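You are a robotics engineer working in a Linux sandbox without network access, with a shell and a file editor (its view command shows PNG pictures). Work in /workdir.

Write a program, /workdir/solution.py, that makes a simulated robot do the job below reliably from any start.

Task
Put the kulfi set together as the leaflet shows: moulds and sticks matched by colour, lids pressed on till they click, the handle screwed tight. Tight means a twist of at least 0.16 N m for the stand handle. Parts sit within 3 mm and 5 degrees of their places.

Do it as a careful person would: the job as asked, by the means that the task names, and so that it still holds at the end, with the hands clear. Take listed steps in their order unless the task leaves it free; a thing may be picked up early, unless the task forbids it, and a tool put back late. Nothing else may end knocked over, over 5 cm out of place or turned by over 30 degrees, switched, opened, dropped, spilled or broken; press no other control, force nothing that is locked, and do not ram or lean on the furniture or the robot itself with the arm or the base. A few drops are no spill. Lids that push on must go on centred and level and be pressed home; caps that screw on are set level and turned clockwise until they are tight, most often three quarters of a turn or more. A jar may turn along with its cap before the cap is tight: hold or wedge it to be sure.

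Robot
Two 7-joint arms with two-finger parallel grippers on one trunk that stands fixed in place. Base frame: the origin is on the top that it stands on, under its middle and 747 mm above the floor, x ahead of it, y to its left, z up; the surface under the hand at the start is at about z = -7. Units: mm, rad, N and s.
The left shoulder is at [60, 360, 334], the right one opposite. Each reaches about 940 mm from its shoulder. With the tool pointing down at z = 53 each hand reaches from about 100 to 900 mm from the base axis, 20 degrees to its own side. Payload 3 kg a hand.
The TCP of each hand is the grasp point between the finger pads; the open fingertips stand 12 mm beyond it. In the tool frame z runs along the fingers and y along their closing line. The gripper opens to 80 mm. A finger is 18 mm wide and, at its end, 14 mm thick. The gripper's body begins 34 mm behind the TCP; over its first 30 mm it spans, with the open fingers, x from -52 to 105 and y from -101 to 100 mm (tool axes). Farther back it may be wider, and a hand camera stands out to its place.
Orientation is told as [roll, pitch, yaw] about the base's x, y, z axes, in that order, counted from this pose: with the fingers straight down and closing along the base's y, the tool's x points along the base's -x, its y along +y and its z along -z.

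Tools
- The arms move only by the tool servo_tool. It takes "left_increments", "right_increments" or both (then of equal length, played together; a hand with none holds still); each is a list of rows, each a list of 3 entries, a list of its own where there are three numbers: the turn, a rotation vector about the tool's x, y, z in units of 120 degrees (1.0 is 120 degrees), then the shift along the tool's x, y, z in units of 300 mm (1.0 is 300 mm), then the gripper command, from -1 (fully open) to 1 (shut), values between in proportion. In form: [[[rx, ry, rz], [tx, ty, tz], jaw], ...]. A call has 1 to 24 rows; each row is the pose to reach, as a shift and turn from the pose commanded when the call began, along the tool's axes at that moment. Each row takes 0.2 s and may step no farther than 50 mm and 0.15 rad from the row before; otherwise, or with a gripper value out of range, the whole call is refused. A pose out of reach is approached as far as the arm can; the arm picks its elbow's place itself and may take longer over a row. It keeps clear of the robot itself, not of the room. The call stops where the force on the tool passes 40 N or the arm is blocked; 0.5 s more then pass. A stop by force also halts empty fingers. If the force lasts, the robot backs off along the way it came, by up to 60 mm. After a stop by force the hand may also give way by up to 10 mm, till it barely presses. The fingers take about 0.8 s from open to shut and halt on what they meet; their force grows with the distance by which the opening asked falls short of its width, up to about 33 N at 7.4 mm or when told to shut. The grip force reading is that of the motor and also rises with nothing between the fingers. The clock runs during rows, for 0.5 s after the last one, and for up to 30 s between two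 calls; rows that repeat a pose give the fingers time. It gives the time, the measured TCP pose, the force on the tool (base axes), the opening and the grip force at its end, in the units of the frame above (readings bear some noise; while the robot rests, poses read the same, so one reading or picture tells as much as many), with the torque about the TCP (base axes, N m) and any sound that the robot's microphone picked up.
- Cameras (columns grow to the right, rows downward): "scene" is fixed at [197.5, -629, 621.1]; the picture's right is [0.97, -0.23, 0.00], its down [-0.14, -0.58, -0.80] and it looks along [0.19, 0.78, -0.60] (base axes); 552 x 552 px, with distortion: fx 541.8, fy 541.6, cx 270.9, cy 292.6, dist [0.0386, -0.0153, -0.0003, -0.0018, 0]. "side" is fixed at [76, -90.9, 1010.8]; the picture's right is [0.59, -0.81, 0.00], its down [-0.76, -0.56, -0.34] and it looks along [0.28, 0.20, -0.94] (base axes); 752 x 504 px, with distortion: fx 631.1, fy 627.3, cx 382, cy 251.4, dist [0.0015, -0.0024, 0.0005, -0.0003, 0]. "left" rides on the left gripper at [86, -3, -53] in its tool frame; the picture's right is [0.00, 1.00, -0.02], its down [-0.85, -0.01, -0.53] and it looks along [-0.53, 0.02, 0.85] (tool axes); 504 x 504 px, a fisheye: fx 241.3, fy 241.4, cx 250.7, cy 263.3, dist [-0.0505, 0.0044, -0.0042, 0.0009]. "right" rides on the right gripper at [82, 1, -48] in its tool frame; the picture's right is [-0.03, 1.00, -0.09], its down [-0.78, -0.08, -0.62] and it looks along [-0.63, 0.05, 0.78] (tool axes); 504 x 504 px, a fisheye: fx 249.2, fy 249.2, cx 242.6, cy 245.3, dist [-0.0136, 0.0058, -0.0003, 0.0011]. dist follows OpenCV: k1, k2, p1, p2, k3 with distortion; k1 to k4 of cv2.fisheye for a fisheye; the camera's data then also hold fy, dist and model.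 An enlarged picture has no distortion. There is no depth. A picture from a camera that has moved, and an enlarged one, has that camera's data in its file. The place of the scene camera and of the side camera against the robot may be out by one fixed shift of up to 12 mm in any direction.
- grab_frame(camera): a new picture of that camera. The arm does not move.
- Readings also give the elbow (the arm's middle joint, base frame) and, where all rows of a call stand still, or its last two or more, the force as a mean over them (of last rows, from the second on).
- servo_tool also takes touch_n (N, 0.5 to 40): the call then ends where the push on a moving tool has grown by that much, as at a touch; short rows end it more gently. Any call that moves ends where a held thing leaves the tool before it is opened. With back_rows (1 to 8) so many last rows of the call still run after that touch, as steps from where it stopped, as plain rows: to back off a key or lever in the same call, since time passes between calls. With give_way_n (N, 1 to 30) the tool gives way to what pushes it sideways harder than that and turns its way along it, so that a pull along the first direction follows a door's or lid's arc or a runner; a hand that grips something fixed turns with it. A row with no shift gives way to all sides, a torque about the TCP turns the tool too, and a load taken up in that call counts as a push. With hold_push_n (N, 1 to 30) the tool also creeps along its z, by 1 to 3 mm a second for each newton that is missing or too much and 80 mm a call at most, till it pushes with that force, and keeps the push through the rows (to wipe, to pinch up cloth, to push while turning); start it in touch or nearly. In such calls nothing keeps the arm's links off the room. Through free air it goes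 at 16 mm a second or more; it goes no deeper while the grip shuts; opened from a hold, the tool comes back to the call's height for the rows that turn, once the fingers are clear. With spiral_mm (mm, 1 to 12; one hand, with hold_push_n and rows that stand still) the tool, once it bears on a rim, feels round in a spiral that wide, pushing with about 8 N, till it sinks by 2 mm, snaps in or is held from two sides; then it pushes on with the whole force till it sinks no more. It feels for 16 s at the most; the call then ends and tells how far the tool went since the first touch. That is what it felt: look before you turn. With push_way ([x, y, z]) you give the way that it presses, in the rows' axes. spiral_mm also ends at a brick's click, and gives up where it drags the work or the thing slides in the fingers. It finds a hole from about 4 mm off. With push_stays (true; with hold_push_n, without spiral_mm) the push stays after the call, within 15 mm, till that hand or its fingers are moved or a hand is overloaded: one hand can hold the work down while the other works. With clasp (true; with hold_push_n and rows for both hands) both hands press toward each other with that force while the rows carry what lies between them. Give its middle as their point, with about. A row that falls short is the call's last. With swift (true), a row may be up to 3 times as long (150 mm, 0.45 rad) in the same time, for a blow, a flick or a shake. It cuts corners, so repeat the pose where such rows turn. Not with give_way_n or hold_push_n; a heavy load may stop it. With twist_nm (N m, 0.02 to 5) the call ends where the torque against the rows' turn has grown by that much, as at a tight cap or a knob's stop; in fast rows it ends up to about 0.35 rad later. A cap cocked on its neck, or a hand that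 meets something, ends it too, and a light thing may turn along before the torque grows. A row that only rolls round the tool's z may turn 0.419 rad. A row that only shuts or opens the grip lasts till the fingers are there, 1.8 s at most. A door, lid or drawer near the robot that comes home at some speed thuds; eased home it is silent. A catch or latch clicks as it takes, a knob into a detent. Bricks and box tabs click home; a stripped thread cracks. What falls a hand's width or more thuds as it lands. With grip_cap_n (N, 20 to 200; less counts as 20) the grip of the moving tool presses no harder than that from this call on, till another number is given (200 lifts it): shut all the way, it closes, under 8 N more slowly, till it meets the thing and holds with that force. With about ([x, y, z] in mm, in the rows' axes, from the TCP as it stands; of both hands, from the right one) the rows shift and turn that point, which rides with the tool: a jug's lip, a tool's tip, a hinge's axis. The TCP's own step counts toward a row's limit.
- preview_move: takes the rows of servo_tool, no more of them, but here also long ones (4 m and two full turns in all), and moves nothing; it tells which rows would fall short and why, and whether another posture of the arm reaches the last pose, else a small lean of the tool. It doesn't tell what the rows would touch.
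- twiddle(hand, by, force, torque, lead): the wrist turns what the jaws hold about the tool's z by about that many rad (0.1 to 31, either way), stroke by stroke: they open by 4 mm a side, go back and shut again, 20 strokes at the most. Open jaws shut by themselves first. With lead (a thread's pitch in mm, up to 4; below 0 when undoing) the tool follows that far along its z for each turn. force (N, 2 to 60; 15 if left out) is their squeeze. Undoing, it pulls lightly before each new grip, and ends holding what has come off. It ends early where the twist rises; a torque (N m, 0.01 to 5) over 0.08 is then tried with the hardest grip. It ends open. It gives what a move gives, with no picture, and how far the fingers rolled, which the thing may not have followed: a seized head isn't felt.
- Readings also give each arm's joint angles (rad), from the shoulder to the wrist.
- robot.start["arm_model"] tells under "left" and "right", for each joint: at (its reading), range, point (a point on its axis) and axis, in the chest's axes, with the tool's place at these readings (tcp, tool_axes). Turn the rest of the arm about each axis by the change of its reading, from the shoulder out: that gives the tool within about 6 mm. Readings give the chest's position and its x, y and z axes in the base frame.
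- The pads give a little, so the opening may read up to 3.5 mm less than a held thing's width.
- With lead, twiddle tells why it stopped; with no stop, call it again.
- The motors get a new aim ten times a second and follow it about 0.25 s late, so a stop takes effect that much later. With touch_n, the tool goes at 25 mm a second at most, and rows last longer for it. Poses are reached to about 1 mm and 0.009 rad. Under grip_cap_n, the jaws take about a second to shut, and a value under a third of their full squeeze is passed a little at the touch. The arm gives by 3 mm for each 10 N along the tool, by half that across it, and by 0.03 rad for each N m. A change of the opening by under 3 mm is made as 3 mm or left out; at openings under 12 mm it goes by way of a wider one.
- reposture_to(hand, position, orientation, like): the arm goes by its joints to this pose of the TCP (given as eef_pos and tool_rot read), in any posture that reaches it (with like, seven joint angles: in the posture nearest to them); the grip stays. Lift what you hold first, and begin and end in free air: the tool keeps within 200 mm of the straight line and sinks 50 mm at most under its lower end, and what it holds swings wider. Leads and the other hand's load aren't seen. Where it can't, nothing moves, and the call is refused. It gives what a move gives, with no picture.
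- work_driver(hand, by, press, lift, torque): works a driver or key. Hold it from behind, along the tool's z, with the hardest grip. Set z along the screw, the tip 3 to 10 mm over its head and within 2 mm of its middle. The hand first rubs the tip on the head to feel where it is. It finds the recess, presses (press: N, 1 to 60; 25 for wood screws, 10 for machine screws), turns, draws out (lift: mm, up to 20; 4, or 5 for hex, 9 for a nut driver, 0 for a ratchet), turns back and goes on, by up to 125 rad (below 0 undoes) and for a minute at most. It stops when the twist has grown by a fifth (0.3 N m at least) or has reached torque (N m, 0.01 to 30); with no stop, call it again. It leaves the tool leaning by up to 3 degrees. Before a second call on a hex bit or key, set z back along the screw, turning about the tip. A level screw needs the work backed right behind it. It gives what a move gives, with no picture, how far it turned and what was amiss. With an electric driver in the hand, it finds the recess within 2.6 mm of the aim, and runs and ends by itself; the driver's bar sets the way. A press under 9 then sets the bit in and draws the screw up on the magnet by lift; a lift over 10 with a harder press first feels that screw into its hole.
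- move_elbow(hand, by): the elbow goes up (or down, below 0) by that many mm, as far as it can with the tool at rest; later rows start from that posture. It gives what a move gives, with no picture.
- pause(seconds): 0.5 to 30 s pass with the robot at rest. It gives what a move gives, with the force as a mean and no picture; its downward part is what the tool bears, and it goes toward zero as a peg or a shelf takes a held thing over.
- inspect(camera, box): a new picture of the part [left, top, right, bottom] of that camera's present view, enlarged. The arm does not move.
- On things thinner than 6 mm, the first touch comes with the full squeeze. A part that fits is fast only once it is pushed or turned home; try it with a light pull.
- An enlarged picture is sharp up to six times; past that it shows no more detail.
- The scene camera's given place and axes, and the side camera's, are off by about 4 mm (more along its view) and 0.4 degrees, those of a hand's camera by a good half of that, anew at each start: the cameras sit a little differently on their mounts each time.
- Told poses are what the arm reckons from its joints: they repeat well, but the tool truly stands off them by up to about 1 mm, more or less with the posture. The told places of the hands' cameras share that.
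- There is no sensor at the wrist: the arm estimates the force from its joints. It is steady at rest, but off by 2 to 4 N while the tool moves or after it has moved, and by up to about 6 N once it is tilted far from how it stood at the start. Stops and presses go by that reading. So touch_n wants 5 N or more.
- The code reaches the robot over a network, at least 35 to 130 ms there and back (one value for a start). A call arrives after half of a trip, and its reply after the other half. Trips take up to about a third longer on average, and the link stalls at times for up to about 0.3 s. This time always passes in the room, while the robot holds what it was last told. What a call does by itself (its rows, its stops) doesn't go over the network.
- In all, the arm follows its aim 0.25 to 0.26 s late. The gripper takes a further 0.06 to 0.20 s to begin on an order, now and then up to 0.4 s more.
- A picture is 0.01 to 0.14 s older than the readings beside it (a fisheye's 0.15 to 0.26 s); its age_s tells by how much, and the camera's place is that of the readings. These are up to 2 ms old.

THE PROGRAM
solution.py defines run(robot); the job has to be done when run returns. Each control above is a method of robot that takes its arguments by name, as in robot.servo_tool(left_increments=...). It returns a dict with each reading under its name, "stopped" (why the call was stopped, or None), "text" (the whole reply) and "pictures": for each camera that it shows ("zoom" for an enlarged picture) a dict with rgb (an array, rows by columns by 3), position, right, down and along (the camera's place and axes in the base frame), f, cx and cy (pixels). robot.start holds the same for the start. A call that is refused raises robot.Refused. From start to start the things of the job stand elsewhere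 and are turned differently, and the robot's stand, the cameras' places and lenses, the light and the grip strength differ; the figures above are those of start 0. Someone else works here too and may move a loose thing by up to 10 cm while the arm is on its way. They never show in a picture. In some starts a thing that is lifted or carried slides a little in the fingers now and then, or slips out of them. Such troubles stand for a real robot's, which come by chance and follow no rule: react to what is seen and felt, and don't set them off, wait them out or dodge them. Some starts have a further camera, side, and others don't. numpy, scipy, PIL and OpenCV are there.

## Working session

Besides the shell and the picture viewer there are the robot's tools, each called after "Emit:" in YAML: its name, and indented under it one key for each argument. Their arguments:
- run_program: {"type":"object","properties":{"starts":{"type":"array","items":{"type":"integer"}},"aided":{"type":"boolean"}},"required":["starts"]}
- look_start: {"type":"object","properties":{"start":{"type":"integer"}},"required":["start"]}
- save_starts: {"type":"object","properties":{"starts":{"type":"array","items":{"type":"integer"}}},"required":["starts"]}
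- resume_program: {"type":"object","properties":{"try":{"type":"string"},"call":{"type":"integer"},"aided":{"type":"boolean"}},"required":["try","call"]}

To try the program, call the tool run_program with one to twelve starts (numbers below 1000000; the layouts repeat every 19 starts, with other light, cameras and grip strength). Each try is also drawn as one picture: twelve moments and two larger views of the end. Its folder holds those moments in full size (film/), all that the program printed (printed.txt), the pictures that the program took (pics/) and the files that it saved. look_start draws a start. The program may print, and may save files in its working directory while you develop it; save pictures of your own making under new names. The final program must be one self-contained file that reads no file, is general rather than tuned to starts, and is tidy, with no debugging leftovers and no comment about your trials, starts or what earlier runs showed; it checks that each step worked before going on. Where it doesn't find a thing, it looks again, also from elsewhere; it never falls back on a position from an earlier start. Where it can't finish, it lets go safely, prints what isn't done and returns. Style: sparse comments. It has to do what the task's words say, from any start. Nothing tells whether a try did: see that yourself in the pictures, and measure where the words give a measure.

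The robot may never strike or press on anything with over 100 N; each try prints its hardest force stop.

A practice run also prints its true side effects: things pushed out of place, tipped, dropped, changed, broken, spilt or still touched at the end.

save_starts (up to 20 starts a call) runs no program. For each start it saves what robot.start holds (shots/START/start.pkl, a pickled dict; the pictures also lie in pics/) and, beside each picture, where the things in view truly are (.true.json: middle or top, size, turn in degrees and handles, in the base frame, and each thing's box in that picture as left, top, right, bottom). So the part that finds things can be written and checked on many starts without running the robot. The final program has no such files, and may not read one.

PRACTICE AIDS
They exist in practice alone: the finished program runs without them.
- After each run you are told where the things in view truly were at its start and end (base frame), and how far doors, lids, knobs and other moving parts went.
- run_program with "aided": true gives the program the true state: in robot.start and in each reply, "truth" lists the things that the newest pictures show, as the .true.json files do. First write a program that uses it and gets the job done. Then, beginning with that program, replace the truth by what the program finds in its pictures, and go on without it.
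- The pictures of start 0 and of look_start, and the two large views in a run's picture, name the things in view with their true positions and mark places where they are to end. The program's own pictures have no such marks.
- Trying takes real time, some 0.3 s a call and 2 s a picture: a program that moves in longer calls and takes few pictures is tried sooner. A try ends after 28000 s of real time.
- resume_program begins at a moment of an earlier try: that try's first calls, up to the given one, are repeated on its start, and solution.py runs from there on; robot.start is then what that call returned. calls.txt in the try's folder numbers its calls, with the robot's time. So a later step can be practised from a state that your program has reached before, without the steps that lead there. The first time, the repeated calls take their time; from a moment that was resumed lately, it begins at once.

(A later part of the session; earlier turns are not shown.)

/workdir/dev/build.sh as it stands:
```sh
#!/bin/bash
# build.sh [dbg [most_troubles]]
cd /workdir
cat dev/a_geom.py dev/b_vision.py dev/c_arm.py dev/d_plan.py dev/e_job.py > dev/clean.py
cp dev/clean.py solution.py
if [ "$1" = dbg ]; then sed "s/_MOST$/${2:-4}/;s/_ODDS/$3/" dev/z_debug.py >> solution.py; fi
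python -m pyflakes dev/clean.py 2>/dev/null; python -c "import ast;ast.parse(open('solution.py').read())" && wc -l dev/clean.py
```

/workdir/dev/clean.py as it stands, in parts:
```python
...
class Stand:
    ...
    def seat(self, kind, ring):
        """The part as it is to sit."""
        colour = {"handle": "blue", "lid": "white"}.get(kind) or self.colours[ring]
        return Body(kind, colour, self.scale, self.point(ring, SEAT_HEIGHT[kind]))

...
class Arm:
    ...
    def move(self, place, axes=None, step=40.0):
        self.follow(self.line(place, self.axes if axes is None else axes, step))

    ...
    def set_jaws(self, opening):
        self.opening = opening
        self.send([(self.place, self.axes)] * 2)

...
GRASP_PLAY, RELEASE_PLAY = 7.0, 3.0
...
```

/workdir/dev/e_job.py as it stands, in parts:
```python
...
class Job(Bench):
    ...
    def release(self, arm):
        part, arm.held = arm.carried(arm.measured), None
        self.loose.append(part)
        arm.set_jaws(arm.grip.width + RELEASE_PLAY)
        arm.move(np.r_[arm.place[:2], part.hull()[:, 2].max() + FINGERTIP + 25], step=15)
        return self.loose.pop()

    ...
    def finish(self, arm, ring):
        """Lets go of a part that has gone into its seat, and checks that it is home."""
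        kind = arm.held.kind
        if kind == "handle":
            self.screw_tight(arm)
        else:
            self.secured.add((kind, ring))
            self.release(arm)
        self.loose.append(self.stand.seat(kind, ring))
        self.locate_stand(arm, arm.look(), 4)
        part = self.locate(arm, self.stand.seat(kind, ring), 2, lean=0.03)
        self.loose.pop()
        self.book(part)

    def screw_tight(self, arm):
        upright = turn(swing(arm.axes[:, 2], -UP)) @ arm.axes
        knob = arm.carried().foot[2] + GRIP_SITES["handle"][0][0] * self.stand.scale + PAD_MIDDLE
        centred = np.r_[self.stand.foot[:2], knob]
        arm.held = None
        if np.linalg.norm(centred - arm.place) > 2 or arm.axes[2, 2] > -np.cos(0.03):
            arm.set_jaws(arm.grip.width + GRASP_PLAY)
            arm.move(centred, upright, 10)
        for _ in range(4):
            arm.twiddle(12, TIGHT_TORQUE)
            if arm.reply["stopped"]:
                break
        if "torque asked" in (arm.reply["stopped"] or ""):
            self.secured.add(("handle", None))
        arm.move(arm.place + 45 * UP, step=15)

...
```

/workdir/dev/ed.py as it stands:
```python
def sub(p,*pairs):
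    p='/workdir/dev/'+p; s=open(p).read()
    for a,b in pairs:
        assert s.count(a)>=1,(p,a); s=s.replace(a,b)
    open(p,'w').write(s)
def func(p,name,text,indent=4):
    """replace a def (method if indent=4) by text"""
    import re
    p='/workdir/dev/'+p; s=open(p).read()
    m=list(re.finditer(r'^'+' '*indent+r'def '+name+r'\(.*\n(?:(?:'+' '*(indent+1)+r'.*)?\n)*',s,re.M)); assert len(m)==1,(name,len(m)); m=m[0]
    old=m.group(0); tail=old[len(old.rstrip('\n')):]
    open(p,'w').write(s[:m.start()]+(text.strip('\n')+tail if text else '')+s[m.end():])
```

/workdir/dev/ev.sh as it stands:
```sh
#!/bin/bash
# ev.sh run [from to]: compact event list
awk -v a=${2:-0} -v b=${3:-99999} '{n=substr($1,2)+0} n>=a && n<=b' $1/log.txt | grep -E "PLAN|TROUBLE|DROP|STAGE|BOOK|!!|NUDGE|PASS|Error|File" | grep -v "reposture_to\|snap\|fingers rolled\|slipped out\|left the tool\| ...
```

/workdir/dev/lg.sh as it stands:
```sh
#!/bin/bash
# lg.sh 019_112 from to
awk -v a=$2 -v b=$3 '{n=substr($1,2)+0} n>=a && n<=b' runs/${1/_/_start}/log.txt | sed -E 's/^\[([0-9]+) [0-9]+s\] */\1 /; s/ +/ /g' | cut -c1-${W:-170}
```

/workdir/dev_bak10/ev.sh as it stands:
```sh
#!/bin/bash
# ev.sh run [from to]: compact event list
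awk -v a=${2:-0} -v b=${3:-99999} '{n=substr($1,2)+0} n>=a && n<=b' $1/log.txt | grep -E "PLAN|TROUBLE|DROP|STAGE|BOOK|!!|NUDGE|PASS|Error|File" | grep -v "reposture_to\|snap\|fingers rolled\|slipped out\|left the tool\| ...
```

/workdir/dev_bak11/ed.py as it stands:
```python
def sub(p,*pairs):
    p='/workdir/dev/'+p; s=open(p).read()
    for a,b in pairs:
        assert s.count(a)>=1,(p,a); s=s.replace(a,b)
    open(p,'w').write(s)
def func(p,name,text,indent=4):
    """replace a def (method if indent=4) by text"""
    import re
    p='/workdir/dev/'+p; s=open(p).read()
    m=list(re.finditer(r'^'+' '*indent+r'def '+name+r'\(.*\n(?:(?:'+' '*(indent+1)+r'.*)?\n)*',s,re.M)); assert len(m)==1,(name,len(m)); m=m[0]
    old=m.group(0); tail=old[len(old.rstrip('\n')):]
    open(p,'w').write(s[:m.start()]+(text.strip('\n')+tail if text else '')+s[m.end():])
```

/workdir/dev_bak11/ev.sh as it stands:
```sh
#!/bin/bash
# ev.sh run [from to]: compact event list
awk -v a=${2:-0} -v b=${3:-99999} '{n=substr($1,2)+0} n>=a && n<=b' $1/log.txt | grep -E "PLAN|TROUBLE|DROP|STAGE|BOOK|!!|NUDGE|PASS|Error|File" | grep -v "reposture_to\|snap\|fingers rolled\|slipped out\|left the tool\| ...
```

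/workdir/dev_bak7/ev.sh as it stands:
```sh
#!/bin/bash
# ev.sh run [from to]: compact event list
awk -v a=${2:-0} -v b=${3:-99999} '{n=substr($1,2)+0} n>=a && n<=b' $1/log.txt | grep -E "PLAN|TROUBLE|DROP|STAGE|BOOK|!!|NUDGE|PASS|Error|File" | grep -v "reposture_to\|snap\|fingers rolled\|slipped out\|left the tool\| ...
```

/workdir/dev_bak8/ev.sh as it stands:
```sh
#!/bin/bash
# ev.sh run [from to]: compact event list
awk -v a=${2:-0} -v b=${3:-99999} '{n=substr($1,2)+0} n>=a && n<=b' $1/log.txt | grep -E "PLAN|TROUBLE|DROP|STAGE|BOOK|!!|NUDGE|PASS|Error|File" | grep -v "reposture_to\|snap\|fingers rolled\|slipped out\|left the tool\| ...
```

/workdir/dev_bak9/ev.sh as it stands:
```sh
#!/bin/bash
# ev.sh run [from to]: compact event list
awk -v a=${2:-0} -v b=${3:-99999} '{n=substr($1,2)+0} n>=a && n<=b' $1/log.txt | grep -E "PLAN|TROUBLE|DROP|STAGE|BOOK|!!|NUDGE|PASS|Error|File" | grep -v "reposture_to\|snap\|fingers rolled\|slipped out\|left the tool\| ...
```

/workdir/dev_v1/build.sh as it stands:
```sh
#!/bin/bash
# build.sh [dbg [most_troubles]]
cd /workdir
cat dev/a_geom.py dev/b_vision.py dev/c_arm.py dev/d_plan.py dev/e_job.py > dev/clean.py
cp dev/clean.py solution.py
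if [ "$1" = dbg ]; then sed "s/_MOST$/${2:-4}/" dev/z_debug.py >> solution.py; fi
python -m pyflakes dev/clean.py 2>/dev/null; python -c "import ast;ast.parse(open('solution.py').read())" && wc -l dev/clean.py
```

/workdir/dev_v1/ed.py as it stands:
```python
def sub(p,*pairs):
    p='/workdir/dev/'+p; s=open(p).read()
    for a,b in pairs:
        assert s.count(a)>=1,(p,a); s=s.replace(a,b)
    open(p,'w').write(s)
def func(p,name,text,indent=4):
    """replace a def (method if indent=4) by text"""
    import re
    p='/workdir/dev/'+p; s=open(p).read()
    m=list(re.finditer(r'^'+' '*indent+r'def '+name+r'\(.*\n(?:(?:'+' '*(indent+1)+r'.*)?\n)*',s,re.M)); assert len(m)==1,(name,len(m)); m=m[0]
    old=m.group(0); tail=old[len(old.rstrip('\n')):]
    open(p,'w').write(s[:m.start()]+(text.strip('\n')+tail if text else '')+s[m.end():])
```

```bash
cd /workdir && python - <<'E'
import sys; sys.path.insert(0,'dev')
from ed import *
sub('e_job.py',
("""        kind = arm.held.kind
        if kind == "handle":
            self.screw_tight(arm)
        else:
            self.secured.add((kind, ring))
            self.release(arm)
        self.loose.append(self.stand.seat(kind, ring))
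""","""        kind = arm.held.kind
        self.loose.append(self.stand.seat(kind, ring))
        if kind == "handle":
            self.screw_tight(arm)
        else:
            self.secured.add((kind, ring))
            self.release(arm)
"""),
("""        if "torque asked" in (arm.reply["stopped"] or ""):
            self.secured.add(("handle", None))
        arm.move""","""        tight = "torque asked" in (arm.reply["stopped"] or "")
        arm.set_jaws(arm.grip.width + GRASP_PLAY)
        if tight:
            self.secured.add(("handle", None))
        else:
            arm.move(arm.place, upright)
        arm.move"""))
E
grep -n "GRASP_PLAY\b.*=" dev/*.py | grep -v clean | head -3; dev/lg.sh 045_189 525 632 | grep -v refined | cut -c1-200;  dev/lg.sh 045_191 559 640 | grep -v refined | cut -c1-200; dev/lg.sh 045_192 197 272 | grep -v refined | cut -c1-200
```

```text
dev/d_plan.py:13:GRASP_PLAY, RELEASE_PLAY = 7.0, 3.0
525 fit locate white lid q0.98 d[ 0.6 1.5 -0.4] tilt0.0/0.0 err[0.5 0.5 0.7] tt0
525 fit locate white lid q0.98 d[ 0. -0. -0.] tilt0.0/0.0 err[0.5 0.5 0.7] tt0
525 BOOK white lid home [ 0.6 1.5 -0.4] tilt0.0 err[0.5 0.5 0.7] tt0
525 PLAN white lid [ 395.2 -251.2 2.9] az1.00 right lean0 w15.8 cost0.6/0.1 cpu1
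536 fit locate white lid q0.93 d[ 0.9 2.7 -0.1] tilt0.0/0.0
536 fit locate white lid q0.93 d[ 0. 0. -0.] tilt0.0/0.0
540 fit locate white lid q0.97 d[ 0.2 0. -0.3] tilt0.0/0.0
540 fit locate white lid q0.97 d[ 0. 0. -0.] tilt0.0/0.0
542 feel 6 touch left over [0.1 0.2 1.9] F [1. 0.4 1. ]
544 width 14.4 q [0.5, 0.29, -0.08, 2.8, 0.41, 0.06, -0.25]
547 !! servo_tool stopped in row 22 (right hand): the held thing left the tool []
547 TROUBLE the white lid slipped out of the fingers
583 SURVEY 6 views 8 of 8 cpu27 stand [338.3 129.6 -1.1] | wl296,-253 ps484,-35 ps488,-129 ys486,-81 ys489,-219 gs489,-174 gs490,-268 wl~286,171
590 !! reposture_to [[-0.258, -0.365, -0.337, 2.524, -0.143, 0.972, -0.494], [0.262, -0.387, 0.005, 2.51, 0.003, 1.021, 0.262], [405.5, 598.9, 299.7], [460.2, -250.0, 319
610 BOOK white lid loose [ 0.2 -0.9 1.1] tilt0.1 
610 PLAN white lid [286.2 171.5 88.6] az1.00 right lean0 w15.8 cost3.1/2.4 cpu1
617 fit locate white lid q0.97 d[-0. 0.3 -0.3] tilt0.1/0.1
617 fit locate white lid q0.96 d[ 0. -0. -0.] tilt0.0/0.1
621 fit locate white lid q0.94 d[0. 0. 0.5] tilt0.0/0.0
621 fit locate white lid q0.94 d[-0. 0. 0.] tilt0.0/0.0
623 feel 6 touch left over [-0.1 -0.5 1.5] F [ 1.1 -0.4 1.3]
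625 width 14.4 q [0.83, 0.44, 0.33, 2.11, -0.24, 0.62, 1.37]
626 feel 6 touch left over [0.2 1.1 8.1] F [ 0.6 -0.8 1.1]
627 !! servo_tool ['heard: snap']
627 feel 24 touch left over [ 0.3 0.9 17.9] F [ 0.2 -0.3 2.3]
631 fit locate_stand stand q0.81 d[ 0.3 -0.1 0. ] yaw0.1 err[-0.4 -0.5] tt0
632 fit locate white lid q0.97 d[ 0.8 1.2 -0.3] tilt0.1/0.1
632 fit locate white lid q0.97 d[ 0. -0. -0.] tilt0.0/0.1
632 BOOK white lid home [ 0.8 1.1 -0.3] tilt0.1 
632 PLAN white lid [ 296. -253.4 2.9] az1.00 right lean24 w52.9 cost5.5/0.5 cpu2
559 fit locate white lid q0.99 d[-1.8 -0.9 -0.3] tilt0.1/0.1
559 fit locate white lid q0.99 d[-0. 0. -0.] tilt0.0/0.1
559 BOOK white lid home [-1.8 -0.9 -0.3] tilt0.1 
559 PLAN white lid [ 366.7 -175.6 0.6] az1.00 right lean0 w15.8 cost0.7/0.1 cpu2
567 fit locate white lid q0.98 d[ 0.8 3.3 -0.4] tilt0.0/0.0
567 fit locate white lid q0.98 d[ 0. 0. -0.] tilt0.0/0.0
571 fit locate white lid q0.96 d[ 0.4 0.5 -0.5] tilt0.0/0.0
571 fit locate white lid q0.96 d[ 0. 0. -0.] tilt0.0/0.0
573 feel 6 touch left over [0.2 0. 2.7] F [-0.9 0.3 1.8]
575 width 14.2 q [0.22, 0.32, 0.17, 2.76, -0.65, 0.08, 0.51]
579 !! servo_tool stopped in row 8 (right hand): the held thing left the tool ['heard: thud']
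579 TROUBLE the white lid slipped out of the fingers
615 SURVEY 6 views 9 of 9 cpu32 stand [280.9 197.7 -3.4] | wl262,-79 wl262,-202 ps457,21 ps459,-69 gs460,-115 ys460,-23 ys463,-161 gs465,-209 wl~245,147
638 BOOK white lid loose [ 21.3 -12.8 9.1] tilt0.0 
638 PLAN white lid [262.5 -79. 0.6] az1.00 right lean0 w15.8 cost0.8/0.1 cpu1
197 fit locate yellow mould q0.98 d[-0. -0.8 -0.1] tilt0.2/0.2 err[ 0.3 -0.6 -1. ] tt0
197 fit locate yellow mould q0.98 d[ 0. -0. -0.] tilt0.0/0.2 err[ 0.3 -0.6 -1. ] tt0
197 BOOK yellow mould home [-0.1 -0.9 -0.1] tilt0.2 err[ 0.3 -0.6 -1. ] tt0
197 PLAN pink mould [380. 375.2 3.3] az1.00 left lean12 w47.2 cost0.5/0.2 cpu2
204 fit locate pink mould q0.95 d[ 0.6 0.5 -1.7] tilt0.1/0.1 err[ 0.6 -0.2 -0.8] tt0
204 fit locate pink mould q0.95 d[ 0. -0. -0.] tilt0.0/0.1 err[ 0.7 -0.2 -0.8] tt0
208 fit locate pink mould q0.91 d[-0.1 0. 0.1] tilt0.1/0.1 err[ 0.6 -0.2 -0.7] tt0
208 fit locate pink mould q0.91 d[-0. -0. 0.] tilt0.0/0.1 err[ 0.6 -0.2 -0.7] tt0
210 feel 8 free left over [-0.1 0.1 0.7] F [ 0.6 -0.8 1.5]
211 width 45.7 q [-0.04, 0.0, -0.01, 2.83, -0.01, 0.52, -0.04]
213 !! servo_tool stopped in row 5 (left hand): the held thing left the tool []
214 TROUBLE the pink mould slipped out of the fingers
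248 SURVEY 6 views 17 of 17 cpu6 stand [388.7 211.4 -0.7] | pm~380,376 pm277,568 ym315,391 gm309,484 gm378,578 wl237,-92 wl326,-16 wl341,-187 wl325,-94 wl233,-8 wl277,-20
272 BOOK pink mould loose [ 16. 101.2 -4.4] tilt0.1 err[-0.4 -0.5 -0.3] tt0
272 PLAN green mould [377.5 578.2 3.3] az1.00 left lean12 w47.2 cost0.5/0.2 cpu3
```

```bash
cd /workdir && python - <<'E'
import sys; sys.path.insert(0,'dev')
from ed import *
sub('e_job.py',
("""        arm.set_jaws(arm.grip.width + GRASP_PLAY)
        if tight:""","""        arm.set_jaws(arm.grip.width + 2 * GRASP_PLAY)
        if tight:"""))
E
dev/build.sh dbg 30 "handle=.3,mould=.12,lid=.15,stick=.12,most=1,rows=(2,32)"
```

```text
2066 dev/clean.py
```

Emit:
run_program:
  starts: [195,196,197,198,199,200,201,202,203,204]
  aided: true

```text
start 195: the program ran to its end; ended at 1706 s after 1034 calls; force stops 0; side effects: none; picture: runs/048_start195/film.png
truly, at the start (base frame, mm): kulfi stand middle [344.0, 122.0, 41.0], turned -79.0 degrees; yellow kulfi mould middle [200.0, 494.0, 44.0], turned -131.0 degrees; yellow kulfi stick middle [437.0, -87.0, 59.0], turned -91.0 degrees; green kulfi mould middle [333.0, 401.0, 44.0], turned 39.0 degrees; green kulfi stick middle [439.0, -171.0, 59.0], turned -91.0 degrees; pink kulfi mould middle [236.0, 395.0, 44.0], turned -34.0 degrees; pink kulfi stick middle [438.0, -46.0, 59.0], turned -91.0 degrees; yellow kulfi mould middle [317.0, 308.0, 44.0], turned 80.0 degrees; yellow kulfi stick middle [436.0, -212.0, 59.0], turned -91.0 degrees; green kulfi mould middle [289.0, 470.0, 44.0], turned -45.0 degrees; green kulfi stick middle [436.0, -255.0, 59.0], turned -91.0 degrees; pink kulfi mould middle [226.0, 287.0, 44.0], turned 78.0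 degrees; pink kulfi stick middle [438.0, -128.0, 59.0], turned -91.0 degrees; stand handle middle [394.0, 371.0, 49.0], turned -118.0 degrees; mould lid middle [361.0, -163.0, 12.0], turned 86.0 degrees; mould lid middle [263.0, -40.0, 12.0], turned -12.0 degrees
truly, at the end (base frame, mm): kulfi stand middle [343.0, 123.0, 41.0], turned -81.0 degrees; yellow kulfi mould middle [354.0, 62.0, 48.0], turned 177.0 degrees; yellow kulfi stick middle [354.0, 62.0, 79.0], turned -92.0 degrees; green kulfi mould middle [400.0, 101.0, 48.0], turned 54.0 degrees; green kulfi stick middle [286.0, 144.0, 79.0], turned -55.0 degrees; pink kulfi mould middle [391.0, 162.0, 48.0], turned -87.0 degrees; pink kulfi stick middle [297.0, 83.0, 79.0], turned -157.0 degrees; yellow kulfi mould middle [334.0, 182.0, 48.0], turned 156.0 degrees; yellow kulfi stick middle [335.0, 182.0, 79.0], turned -73.0 degrees; green kulfi mould middle [286.0, 144.0, 48.0], turned 157.0 degrees; green kulfi stick middle [400.0, 101.0, 79.0], turned -97.0 degrees; pink kulfi mould middle [296.0, 83.0, 48.0], turned 34.0 degrees; pink kulfi stick middle [391.0, 162.0, 79.0], turned -81.0 degrees; stand handle middle [343.0, 123.0, 116.0], turned 121.0 degrees; mould lid middle [286.0, 144.0, 88.0], turned -156.0 degrees; mould lid middle [334.0, 182.0, 88.0], turned -5.0 degrees
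The kulfi set is assembled.
calls 1034 time 1705.6

start 196: the program ran to its end; ended at 1373 s after 721 calls; force stops 0; side effects: none; picture: runs/048_start196/film.png
truly, at the start (base frame, mm): kulfi stand middle [358.0, -22.0, 37.0], turned -97.0 degrees; yellow kulfi mould middle [274.0, -391.0, 40.0], turned 89.0 degrees; yellow kulfi stick middle [464.0, 355.0, 58.0], turned -86.0 degrees; green kulfi mould middle [342.0, -410.0, 40.0], turned 87.0 degrees; green kulfi stick middle [470.0, 262.0, 58.0], turned -86.0 degrees; pink kulfi mould middle [297.0, -217.0, 40.0], turned 127.0 degrees; pink kulfi stick middle [460.0, 402.0, 58.0], turned -86.0 degrees; yellow kulfi mould middle [362.0, -193.0, 40.0], turned -107.0 degrees; yellow kulfi stick middle [473.0, 215.0, 58.0], turned -86.0 degrees; green kulfi mould middle [258.0, -327.0, 40.0], turned -10.0 degrees; green kulfi stick middle [477.0, 168.0, 58.0], turned -86.0 degrees; pink kulfi mould middle [330.0, -278.0, 40.0], turned -117.0 degrees; pink kulfi stick middle [467.0, 308.0, 58.0], turned -86.0 degrees; stand handle middle [455.0, -342.0, 45.0], turned -118.0 degrees; mould lid middle [377.0, 276.0, 4.0], turned -3.0 degrees; mould lid middle [249.0, 353.0, 4.0], turned -169.0 degrees
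truly, at the end (base frame, mm): kulfi stand middle [358.0, -22.0, 37.0], turned -97.0 degrees; yellow kulfi mould middle [349.0, -90.0, 44.0], turned 82.0 degrees; yellow kulfi stick middle [464.0, 355.0, 58.0], turned -86.0 degrees; green kulfi mould middle [524.0, -53.0, 9.0], turned -168.0 degrees; green kulfi stick middle [470.0, 262.0, 58.0], turned -86.0 degrees; pink kulfi mould middle [295.0, -49.0, 44.0], turned 173.0 degrees; pink kulfi stick middle [460.0, 402.0, 58.0], turned -86.0 degrees; yellow kulfi mould middle [367.0, 45.0, 44.0], turned -84.0 degrees; yellow kulfi stick middle [473.0, 215.0, 58.0], turned -86.0 degrees; green kulfi mould middle [304.0, 18.0, 44.0], turned 50.0 degrees; green kulfi stick middle [477.0, 168.0, 58.0], turned -86.0 degrees; pink kulfi mould middle [421.0, 4.0, 44.0], turned -154.0 degrees; pink kulfi stick middle [467.0, 308.0, 58.0], turned -86.0 degrees; stand handle middle [358.0, -22.0, 121.0], turned 126.0 degrees; mould lid middle [377.0, 276.0, 4.0], turned -3.0 degrees; mould lid middle [249.0, 353.0, 4.0], turned -169.0 degrees
Not done: green mould, white lid, white lid, white lid, white lid, white lid, white lid, pink stick, yellow stick, green stick, pink stick, yellow stick, green stick.
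calls 721 time 1372.7

start 197: the program ran to its end; ended at 1821 s after 1074 calls; force stops 0; side effects: none; picture: runs/048_start197/film.png
truly, at the start (base frame, mm): kulfi stand middle [386.0, 187.0, 43.0], turned -101.0 degrees; yellow kulfi mould middle [391.0, 540.0, 46.0], turned 178.0 degrees; yellow kulfi stick middle [455.0, -30.0, 63.0], turned -92.0 degrees; green kulfi mould middle [373.0, 349.0, 46.0], turned 119.0 degrees; green kulfi stick middle [450.0, -121.0, 63.0], turned -92.0 degrees; pink kulfi mould middle [417.0, 451.0, 46.0], turned -107.0 degrees; pink kulfi stick middle [456.0, 15.0, 63.0], turned -92.0 degrees; yellow kulfi mould middle [293.0, 344.0, 46.0], turned -110.0 degrees; yellow kulfi stick middle [449.0, -166.0, 63.0], turned -92.0 degrees; green kulfi mould middle [309.0, 412.0, 46.0], turned -69.0 degrees; green kulfi stick middle [447.0, -213.0, 63.0], turned -92.0 degrees; pink kulfi mould middle [317.0, 552.0, 46.0], turned -89.0 degrees; pink kulfi stick middle [453.0, -74.0, 63.0], turned -92.0 degrees; stand handle middle [460.0, 393.0, 51.0], turned -85.0 degrees; mould lid middle [390.0, -85.0, 11.0], turned -65.0 degrees; mould lid middle [252.0, 4.0, 11.0], turned -39.0 degrees
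truly, at the end (base frame, mm): kulfi stand middle [385.0, 189.0, 43.0], turned -104.0 degrees; yellow kulfi mould middle [370.0, 124.0, 50.0], turned 6.0 degrees; yellow kulfi stick middle [400.0, 253.0, 84.0], turned -30.0 degrees; green kulfi mould middle [434.0, 142.0, 50.0], turned 39.0 degrees; green kulfi stick middle [435.0, 142.0, 84.0], turned -117.0 degrees; pink kulfi mould middle [449.0, 208.0, 50.0], turned -146.0 degrees; pink kulfi stick middle [320.0, 171.0, 84.0], turned -75.0 degrees; yellow kulfi mould middle [401.0, 253.0, 50.0], turned -88.0 degrees; yellow kulfi stick middle [371.0, 124.0, 84.0], turned -179.0 degrees; green kulfi mould middle [337.0, 235.0, 50.0], turned -164.0 degrees; green kulfi stick middle [337.0, 235.0, 84.0], turned 51.0 degrees; pink kulfi mould middle [321.0, 170.0, 50.0], turned 143.0 degrees; pink kulfi stick middle [448.0, 208.0, 84.0], turned -57.0 degrees; stand handle middle [385.0, 189.0, 125.0], turned -156.0 degrees; mould lid middle [321.0, 170.0, 94.0], turned -177.0 degrees; mould lid middle [449.0, 208.0, 94.0], turned -50.0 degrees
The kulfi set is assembled.
calls 1074 time 1820.7

start 198: the program ran to its end; ended at 2367 s after 1288 calls; force stops 1, the hardest at 40 N; side effects: none; picture: runs/048_start198/film.png
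truly, at the start (base frame, mm): kulfi stand middle [338.0, 164.0, 43.0], turned -103.0 degrees; yellow kulfi mould middle [372.0, 440.0, 46.0], turned -113.0 degrees; yellow kulfi stick middle [458.0, -45.0, 63.0], turned -89.0 degrees; green kulfi mould middle [304.0, 569.0, 46.0], turned 165.0 degrees; green kulfi stick middle [456.0, -135.0, 63.0], turned -89.0 degrees; pink kulfi mould middle [430.0, 520.0, 46.0], turned -21.0 degrees; pink kulfi stick middle [456.0, 0.0, 63.0], turned -89.0 degrees; yellow kulfi mould middle [305.0, 467.0, 46.0], turned 15.0 degrees; yellow kulfi stick middle [459.0, -182.0, 63.0], turned -89.0 degrees; green kulfi mould middle [360.0, 351.0, 46.0], turned 44.0 degrees; green kulfi stick middle [460.0, -227.0, 63.0], turned -89.0 degrees; pink kulfi mould middle [264.0, 362.0, 46.0], turned 76.0 degrees; pink kulfi stick middle [457.0, -89.0, 63.0], turned -89.0 degrees; stand handle middle [456.0, 379.0, 51.0], turned 148.0 degrees; mould lid middle [360.0, -95.0, 11.0], turned 160.0 degrees; mould lid middle [250.0, -32.0, 11.0], turned -68.0 degrees
truly, at the end (base frame, mm): kulfi stand middle [338.0, 165.0, 43.0], turned -103.0 degrees; yellow kulfi mould middle [322.0, 101.0, 50.0], turned 171.0 degrees; yellow kulfi stick middle [354.0, 228.0, 84.0], turned -85.0 degrees; green kulfi mould middle [386.0, 119.0, 50.0], turned 144.0 degrees; green kulfi stick middle [386.0, 118.0, 84.0], turned -54.0 degrees; pink kulfi mould middle [401.0, 184.0, 50.0], turned 38.0 degrees; pink kulfi stick middle [401.0, 184.0, 84.0], turned -60.0 degrees; yellow kulfi mould middle [353.0, 229.0, 50.0], turned 46.0 degrees; yellow kulfi stick middle [322.0, 101.0, 84.0], turned 116.0 degrees; green kulfi mould middle [289.0, 210.0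, 50.0], turned -14.0 degrees; green kulfi stick middle [289.0, 209.0, 84.0], turned -30.0 degrees; pink kulfi mould middle [274.0, 146.0, 50.0], turned -15.0 degrees; pink kulfi stick middle [274.0, 147.0, 84.0], turned 36.0 degrees; stand handle middle [338.0, 165.0, 125.0], turned 99.0 degrees; mould lid middle [353.0, 229.0, 94.0], turned 167.0 degrees; mould lid middle [386.0, 119.0, 94.0], turned 51.0 degrees
The kulfi set is assembled.
calls 1288 time 2367.0

start 199: the program ran to its end; ended at 1536 s after 864 calls; force stops 0; side effects: none; picture: runs/048_start199/film.png
truly, at the start (base frame, mm): kulfi stand middle [363.0, 182.0, 43.0], turned -85.0 degrees; yellow kulfi mould middle [400.0, 576.0, 46.0], turned 39.0 degrees; yellow kulfi stick middle [443.0, -37.0, 63.0], turned -88.0 degrees; green kulfi mould middle [272.0, 498.0, 46.0], turned -31.0 degrees; green kulfi stick middle [449.0, -127.0, 63.0], turned -88.0 degrees; pink kulfi mould middle [303.0, 571.0, 46.0], turned -135.0 degrees; pink kulfi stick middle [442.0, 7.0, 63.0], turned -88.0 degrees; yellow kulfi mould middle [284.0, 383.0, 46.0], turned 90.0 degrees; yellow kulfi stick middle [448.0, -171.0, 63.0], turned -88.0 degrees; green kulfi mould middle [373.0, 458.0, 46.0], turned 114.0 degrees; green kulfi stick middle [452.0, -217.0, 63.0], turned -88.0 degrees; pink kulfi mould middle [367.0, 389.0, 46.0], turned -138.0 degrees; pink kulfi stick middle [446.0, -80.0, 63.0], turned -88.0 degrees; stand handle middle [471.0, 406.0, 51.0], turned -96.0 degrees; mould lid middle [350.0, -121.0, 12.0], turned -9.0 degrees; mould lid middle [243.0, -5.0, 12.0], turned 104.0 degrees
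truly, at the end (base frame, mm): kulfi stand middle [362.0, 183.0, 43.0], turned -86.0 degrees; yellow kulfi mould middle [367.0, 119.0, 50.0], turned -35.0 degrees; yellow kulfi stick middle [357.0, 248.0, 84.0], turned -69.0 degrees; green kulfi mould middle [304.0, 212.0, 50.0], turned -52.0 degrees; green kulfi stick middle [421.0, 154.0, 84.0], turned -37.0 degrees; pink kulfi mould middle [308.0, 147.0, 50.0], turned 39.0 degrees; pink kulfi stick middle [416.0, 220.0, 84.0], turned -128.0 degrees; yellow kulfi mould middle [357.0, 247.0, 50.0], turned 104.0 degrees; yellow kulfi stick middle [367.0, 118.0, 84.0], turned -97.0 degrees; green kulfi mould middle [421.0, 154.0, 50.0], turned 86.0 degrees; green kulfi stick middle [304.0, 212.0, 84.0], turned 23.0 degrees; pink kulfi mould middle [416.0, 219.0, 50.0], turned -71.0 degrees; pink kulfi stick middle [309.0, 147.0, 84.0], turned 59.0 degrees; stand handle middle [362.0, 183.0, 124.0], turned -167.0 degrees; mould lid middle [304.0, 212.0, 94.0], turned 81.0 degrees; mould lid middle [357.0, 247.0, 94.0], turned 102.0 degrees
The kulfi set is assembled.
calls 864 time 1536.4

start 200: the program ran to its end; ended at 860 s after 486 calls; force stops 0; side effects: none; picture: runs/048_start200/film.png
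truly, at the start (base frame, mm): kulfi stand middle [319.0, 206.0, 42.0], turned -100.0 degrees; yellow kulfi mould middle [218.0, 426.0, 45.0], turned -51.0 degrees; yellow kulfi stick middle [461.0, 3.0, 63.0], turned -88.0 degrees; green kulfi mould middle [240.0, 594.0, 45.0], turned 37.0 degrees; green kulfi stick middle [464.0, -92.0, 63.0], turned -88.0 degrees; pink kulfi mould middle [310.0, 519.0, 45.0], turned 117.0 degrees; pink kulfi stick middle [459.0, 50.0, 63.0], turned -88.0 degrees; yellow kulfi mould middle [297.0, 449.0, 45.0], turned -11.0 degrees; yellow kulfi stick middle [466.0, -139.0, 63.0], turned -88.0 degrees; green kulfi mould middle [219.0, 529.0, 45.0], turned 75.0 degrees; green kulfi stick middle [468.0, -186.0, 63.0], turned -88.0 degrees; pink kulfi mould middle [326.0, 592.0, 45.0], turned -72.0 degrees; pink kulfi stick middle [462.0, -44.0, 63.0], turned -88.0 degrees; stand handle middle [411.0, 473.0, 50.0], turned -106.0 degrees; mould lid middle [329.0, -63.0, 9.0], turned 37.0 degrees; mould lid middle [239.0, 2.0, 9.0], turned 152.0 degrees
truly, at the end (base frame, mm): kulfi stand middle [319.0, 206.0, 42.0], turned -100.0 degrees; yellow kulfi mould middle [218.0, 426.0, 45.0], turned -51.0 degrees; yellow kulfi stick middle [464.0, 0.0, 63.0], turned -88.0 degrees; green kulfi mould middle [240.0, 594.0, 45.0], turned 37.0 degrees; green kulfi stick middle [467.0, -94.0, 63.0], turned -88.0 degrees; pink kulfi mould middle [310.0, 519.0, 45.0], turned 117.0 degrees; pink kulfi stick middle [465.0, 46.0, 63.0], turned -79.0 degrees; yellow kulfi mould middle [297.0, 449.0, 45.0], turned -11.0 degrees; yellow kulfi stick middle [468.0, -142.0, 63.0], turned -88.0 degrees; green kulfi mould middle [219.0, 529.0, 45.0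], turned 75.0 degrees; green kulfi stick middle [470.0, -189.0, 63.0], turned -88.0 degrees; pink kulfi mould middle [326.0, 592.0, 45.0], turned -72.0 degrees; pink kulfi stick middle [467.0, -48.0, 63.0], turned -88.0 degrees; stand handle middle [461.0, 337.0, 11.0], turned 107.0 degrees; mould lid middle [331.0, -63.0, 9.0], turned 37.0 degrees; mould lid middle [242.0, 2.0, 9.0], turned 151.0 degrees
Not done: blue handle, pink mould, yellow mould, green mould, pink mould, yellow mould, green mould, white lid, white lid, white lid, white lid, white lid, white lid, pink stick, yellow stick, green stick, pink stick, yellow stick, green stick.
calls 486 time 859.7

start 201: the program ran to its end; ended at 3343 s after 1817 calls; force stops 0; side effects: none; picture: runs/048_start201/film.png
truly, at the start (base frame, mm): kulfi stand middle [353.0, 92.0, 41.0], turned -71.0 degrees; yellow kulfi mould middle [311.0, 350.0, 44.0], turned 109.0 degrees; yellow kulfi stick middle [436.0, -124.0, 61.0], turned -93.0 degrees; green kulfi mould middle [338.0, 292.0, 44.0], turned -8.0 degrees; green kulfi stick middle [432.0, -216.0, 61.0], turned -93.0 degrees; pink kulfi mould middle [251.0, 297.0, 44.0], turned -101.0 degrees; pink kulfi stick middle [438.0, -79.0, 61.0], turned -93.0 degrees; yellow kulfi mould middle [226.0, 379.0, 44.0], turned -25.0 degrees; yellow kulfi stick middle [430.0, -262.0, 61.0], turned -93.0 degrees; green kulfi mould middle [378.0, 443.0, 44.0], turned -98.0 degrees; green kulfi stick middle [428.0, -308.0, 61.0], turned -93.0 degrees; pink kulfi mould middle [255.0, 487.0, 44.0], turned 119.0 degrees; pink kulfi stick middle [434.0, -170.0, 61.0], turned -93.0 degrees; stand handle middle [458.0, 304.0, 49.0], turned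 -171.0 degrees; mould lid middle [356.0, -162.0, 9.0], turned -167.0 degrees; mould lid middle [234.0, -90.0, 9.0], turned 134.0 degrees
truly, at the end (base frame, mm): kulfi stand middle [176.0, 78.0, 41.0], turned -72.0 degrees; yellow kulfi mould middle [197.0, 15.0, 48.0], turned -7.0 degrees; yellow kulfi stick middle [198.0, 15.0, 82.0], turned -148.0 degrees; green kulfi mould middle [110.0, 91.0, 48.0], turned -53.0 degrees; green kulfi stick middle [111.0, 91.0, 82.0], turned 67.0 degrees; pink kulfi mould middle [220.0, 126.0, 48.0], turned 60.0 degrees; pink kulfi stick middle [221.0, 126.0, 82.0], turned -56.0 degrees; yellow kulfi mould middle [155.0, 141.0, 48.0], turned -3.0 degrees; yellow kulfi stick middle [155.0, 141.0, 82.0], turned -60.0 degrees; green kulfi mould middle [241.0, 63.0, 48.0], turned -165.0 degrees; green kulfi stick middle [241.0, 63.0, 82.0], turned -77.0 degrees; pink kulfi mould middle [132.0, 28.0, 48.0], turned -46.0 degrees; pink kulfi stick middle [133.0, 28.0, 82.0], turned 159.0 degrees; stand handle middle [176.0, 78.0, 123.0], turned 95.0 degrees; mould lid middle [155.0, 141.0, 93.0], turned -166.0 degrees; mould lid middle [241.0, 63.0, 93.0], turned 157.0 degrees
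The kulfi set is assembled.
calls 1817 time 3343.1

start 202: the program ran to its end; ended at 1562 s after 937 calls; force stops 0; side effects: none; picture: runs/048_start202/film.png
truly, at the start (base frame, mm): kulfi stand middle [386.0, 130.0, 34.0], turned -89.0 degrees; yellow kulfi mould middle [371.0, -29.0, 37.0], turned 92.0 degrees; yellow kulfi stick middle [539.0, 465.0, 52.0], turned -100.0 degrees; green kulfi mould middle [368.0, -218.0, 37.0], turned 99.0 degrees; green kulfi stick middle [525.0, 385.0, 52.0], turned -100.0 degrees; pink kulfi mould middle [276.0, -210.0, 37.0], turned 48.0 degrees; pink kulfi stick middle [546.0, 506.0, 52.0], turned -100.0 degrees; yellow kulfi mould middle [289.0, -37.0, 37.0], turned -145.0 degrees; yellow kulfi stick middle [519.0, 344.0, 52.0], turned -100.0 degrees; green kulfi mould middle [345.0, -136.0, 37.0], turned -163.0 degrees; green kulfi stick middle [512.0, 304.0, 52.0], turned -100.0 degrees; pink kulfi mould middle [283.0, -136.0, 37.0], turned -43.0 degrees; pink kulfi stick middle [533.0, 424.0, 52.0], turned -100.0 degrees; stand handle middle [432.0, -182.0, 42.0], turned -148.0 degrees; mould lid middle [439.0, 401.0, 5.0], turned -38.0 degrees; mould lid middle [377.0, 519.0, 5.0], turned -109.0 degrees
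truly, at the end (base frame, mm): kulfi stand middle [387.0, 127.0, 34.0], turned -93.0 degrees; yellow kulfi mould middle [391.0, 186.0, 40.0], turned 174.0 degrees; yellow kulfi stick middle [384.0, 68.0, 70.0], turned 97.0 degrees; green kulfi mould middle [338.0, 159.0, 40.0], turned -163.0 degrees; green kulfi stick middle [438.0, 94.0, 70.0], turned -82.0 degrees; pink kulfi mould middle [334.0, 101.0, 40.0], turned -170.0 degrees; pink kulfi stick middle [441.0, 155.0, 70.0], turned -143.0 degrees; yellow kulfi mould middle [384.0, 68.0, 40.0], turned -137.0 degrees; yellow kulfi stick middle [392.0, 186.0, 70.0], turned -42.0 degrees; green kulfi mould middle [437.0, 94.0, 40.0], turned -95.0 degrees; green kulfi stick middle [338.0, 159.0, 70.0], turned 39.0 degrees; pink kulfi mould middle [441.0, 154.0, 40.0], turned 55.0 degrees; pink kulfi stick middle [335.0, 101.0, 70.0], turned -150.0 degrees; stand handle middle [387.0, 127.0, 107.0], turned -166.0 degrees; mould lid middle [384.0, 68.0, 80.0], turned -113.0 degrees; mould lid middle [334.0, 101.0, 80.0], turned 93.0 degrees
The kulfi set is assembled.
calls 937 time 1561.9

start 203: the program ran to its end; ended at 2558 s after 1485 calls; force stops 0; side effects: none; picture: runs/048_start203/film.png
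truly, at the start (base frame, mm): kulfi stand middle [313.0, 197.0, 39.0], turned -79.0 degrees; yellow kulfi mould middle [312.0, 465.0, 42.0], turned 65.0 degrees; yellow kulfi stick middle [459.0, -6.0, 60.0], turned -85.0 degrees; green kulfi mould middle [233.0, 471.0, 42.0], turned 11.0 degrees; green kulfi stick middle [468.0, -99.0, 60.0], turned -85.0 degrees; pink kulfi mould middle [214.0, 390.0, 42.0], turned -171.0 degrees; pink kulfi stick middle [454.0, 41.0, 60.0], turned -85.0 degrees; yellow kulfi mould middle [303.0, 389.0, 42.0], turned -49.0 degrees; yellow kulfi stick middle [472.0, -146.0, 60.0], turned -85.0 degrees; green kulfi mould middle [217.0, 572.0, 42.0], turned -19.0 degrees; green kulfi stick middle [477.0, -193.0, 60.0], turned -85.0 degrees; pink kulfi mould middle [284.0, 564.0, 42.0], turned 116.0 degrees; pink kulfi stick middle [463.0, -53.0, 60.0], turned -85.0 degrees; stand handle middle [411.0, 466.0, 48.0], turned 132.0 degrees; mould lid middle [379.0, -77.0, 7.0], turned 51.0 degrees; mould lid middle [252.0, 15.0, 7.0], turned -73.0 degrees
truly, at the end (base frame, mm): kulfi stand middle [313.0, 197.0, 39.0], turned -79.0 degrees; yellow kulfi mould middle [326.0, 131.0, 47.0], turned -4.0 degrees; yellow kulfi stick middle [326.0, 131.0, 82.0], turned -70.0 degrees; green kulfi mould middle [248.0, 220.0, 47.0], turned -161.0 degrees; green kulfi stick middle [247.0, 220.0, 82.0], turned 7.0 degrees; pink kulfi mould middle [261.0, 153.0, 47.0], turned 99.0 degrees; pink kulfi stick middle [261.0, 153.0, 82.0], turned -22.0 degrees; yellow kulfi mould middle [300.0, 264.0, 47.0], turned 19.0 degrees; yellow kulfi stick middle [312.0, 158.0, 59.0], turned 130.0 degrees; green kulfi mould middle [378.0, 176.0, 47.0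], turned -123.0 degrees; green kulfi stick middle [378.0, 176.0, 82.0], turned -83.0 degrees; pink kulfi mould middle [364.0, 242.0, 47.0], turned 69.0 degrees; pink kulfi stick middle [364.0, 243.0, 82.0], turned -60.0 degrees; stand handle middle [313.0, 197.0, 124.0], turned -49.0 degrees; mould lid middle [300.0, 264.0, 92.0], turned 165.0 degrees; mould lid middle [326.0, 131.0, 92.0], turned -59.0 degrees
Not done: yellow stick.
calls 1485 time 2557.9

start 204: the program ran to its end; ended at 2335 s after 1283 calls; force stops 0; side effects: none; picture: runs/048_start204/film.png
truly, at the start (base frame, mm): kulfi stand middle [305.0, 163.0, 38.0], turned -81.0 degrees; yellow kulfi mould middle [360.0, 347.0, 41.0], turned -11.0 degrees; yellow kulfi stick middle [439.0, -12.0, 56.0], turned -79.0 degrees; green kulfi mould middle [302.0, 520.0, 41.0], turned 154.0 degrees; green kulfi stick middle [453.0, -93.0, 56.0], turned -79.0 degrees; pink kulfi mould middle [267.0, 353.0, 41.0], turned 146.0 degrees; pink kulfi stick middle [430.0, 28.0, 56.0], turned -79.0 degrees; yellow kulfi mould middle [264.0, 428.0, 41.0], turned 137.0 degrees; yellow kulfi stick middle [461.0, -132.0, 56.0], turned -79.0 degrees; green kulfi mould middle [396.0, 510.0, 41.0], turned 99.0 degrees; green kulfi stick middle [467.0, -174.0, 56.0], turned -79.0 degrees; pink kulfi mould middle [368.0, 432.0, 41.0], turned 157.0 degrees; pink kulfi stick middle [445.0, -53.0, 56.0], turned -79.0 degrees; stand handle middle [455.0, 366.0, 46.0], turned -133.0 degrees; mould lid middle [366.0, -86.0, 9.0], turned -90.0 degrees; mould lid middle [263.0, -38.0, 9.0], turned -95.0 degrees
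truly, at the end (base frame, mm): kulfi stand middle [306.0, 165.0, 38.0], turned -95.0 degrees; yellow kulfi mould middle [300.0, 105.0, 44.0], turned -64.0 degrees; yellow kulfi stick middle [300.0, 106.0, 75.0], turned -135.0 degrees; green kulfi mould middle [256.0, 199.0, 44.0], turned 86.0 degrees; green kulfi stick middle [355.0, 129.0, 75.0], turned -67.0 degrees; pink kulfi mould middle [252.0, 139.0, 44.0], turned -19.0 degrees; pink kulfi stick middle [359.0, 190.0, 75.0], turned -73.0 degrees; yellow kulfi mould middle [310.0, 225.0, 44.0], turned 61.0 degrees; yellow kulfi stick middle [309.0, 225.0, 75.0], turned -79.0 degrees; green kulfi mould middle [354.0, 130.0, 44.0], turned 84.0 degrees; green kulfi stick middle [256.0, 198.0, 75.0], turned 15.0 degrees; pink kulfi mould middle [359.0, 190.0, 44.0], turned -151.0 degrees; pink kulfi stick middle [253.0, 139.0, 75.0], turned 57.0 degrees; stand handle middle [306.0, 165.0, 112.0], turned 47.0 degrees; mould lid middle [256.0, 199.0, 84.0], turned 53.0 degrees; mould lid middle [359.0, 190.0, 84.0], turned -102.0 degrees
The kulfi set is assembled.
calls 1283 time 2335.3
```

```bash
cd /workdir && for s in 196 200; do echo "== $s"; dev/ev.sh runs/048_start$s | grep -v "home" | cut -c1-160; done; grep -c DROP runs/048_start*/log.txt
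```

```text
== 196
127 PLAN blue-handle [ 453 -339 -4] right lean0 cost0.0/0.0
164 PLAN yellow-mould [ 361 -193 -4] right lean0 cost0.4/0.0
201 PLAN pink-mould [ 296 -216 -4] left lean-12 cost0.6/0.2
243 PLAN green-mould [ 341 -408 -4] right lean12 cost0.8/0.6
262 DROP green-mould [ 342 -409 274]
322 BOOK green-mould loose [ 93 -39 5] tilt83
322 PLAN pink-mould [ 330 -276 -4] right lean24 cost0.9/0.4
355 PLAN yellow-mould [ 273 -389 -4] right lean36 cost1.4/0.7
389 PLAN green-mould [ 256 -326 -4] right lean36 cost3.9/0.7
421 PLAN green-mould [520 -76 4] az0.11 left SHOVE[19 34 0 ] cost102.6/1.7
489 BOOK green-mould loose [107 -33 5] tilt84
489 TROUBLE no mould can be reached
545 BOOK green-mould loose [107 -34 5] tilt84
601 BOOK green-mould loose [107 -33 5] tilt84
== 200
127 PLAN blue-handle [408 470 -0] left lean0 cost4.0/0.0
142 DROP blue-handle [411 471 229 ]
202 BOOK blue-handle loose [ 51 -82 -62] tilt86
202 PLAN blue-handle [369 121 12] az0.06 left lean-74 cost20.6/9.0
228 STAGE blue-handle [379 382 9]
236 TROUBLE the blue-handle found no flat place
281 STAGE blue-handle [379 569 9]
343 STAGE blue-handle [330 83 9]
398 STAGE blue-handle [257 83 9]
460 STAGE blue-handle [379 380 9]
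471 STAGE blue-handle [410 335 9]
runs/048_start195/log.txt:3
runs/048_start196/log.txt:1
runs/048_start197/log.txt:2
runs/048_start198/log.txt:2
runs/048_start199/log.txt:0
runs/048_start200/log.txt:1
runs/048_start201/log.txt:2
runs/048_start202/log.txt:1
runs/048_start203/log.txt:2
runs/048_start204/log.txt:1
```

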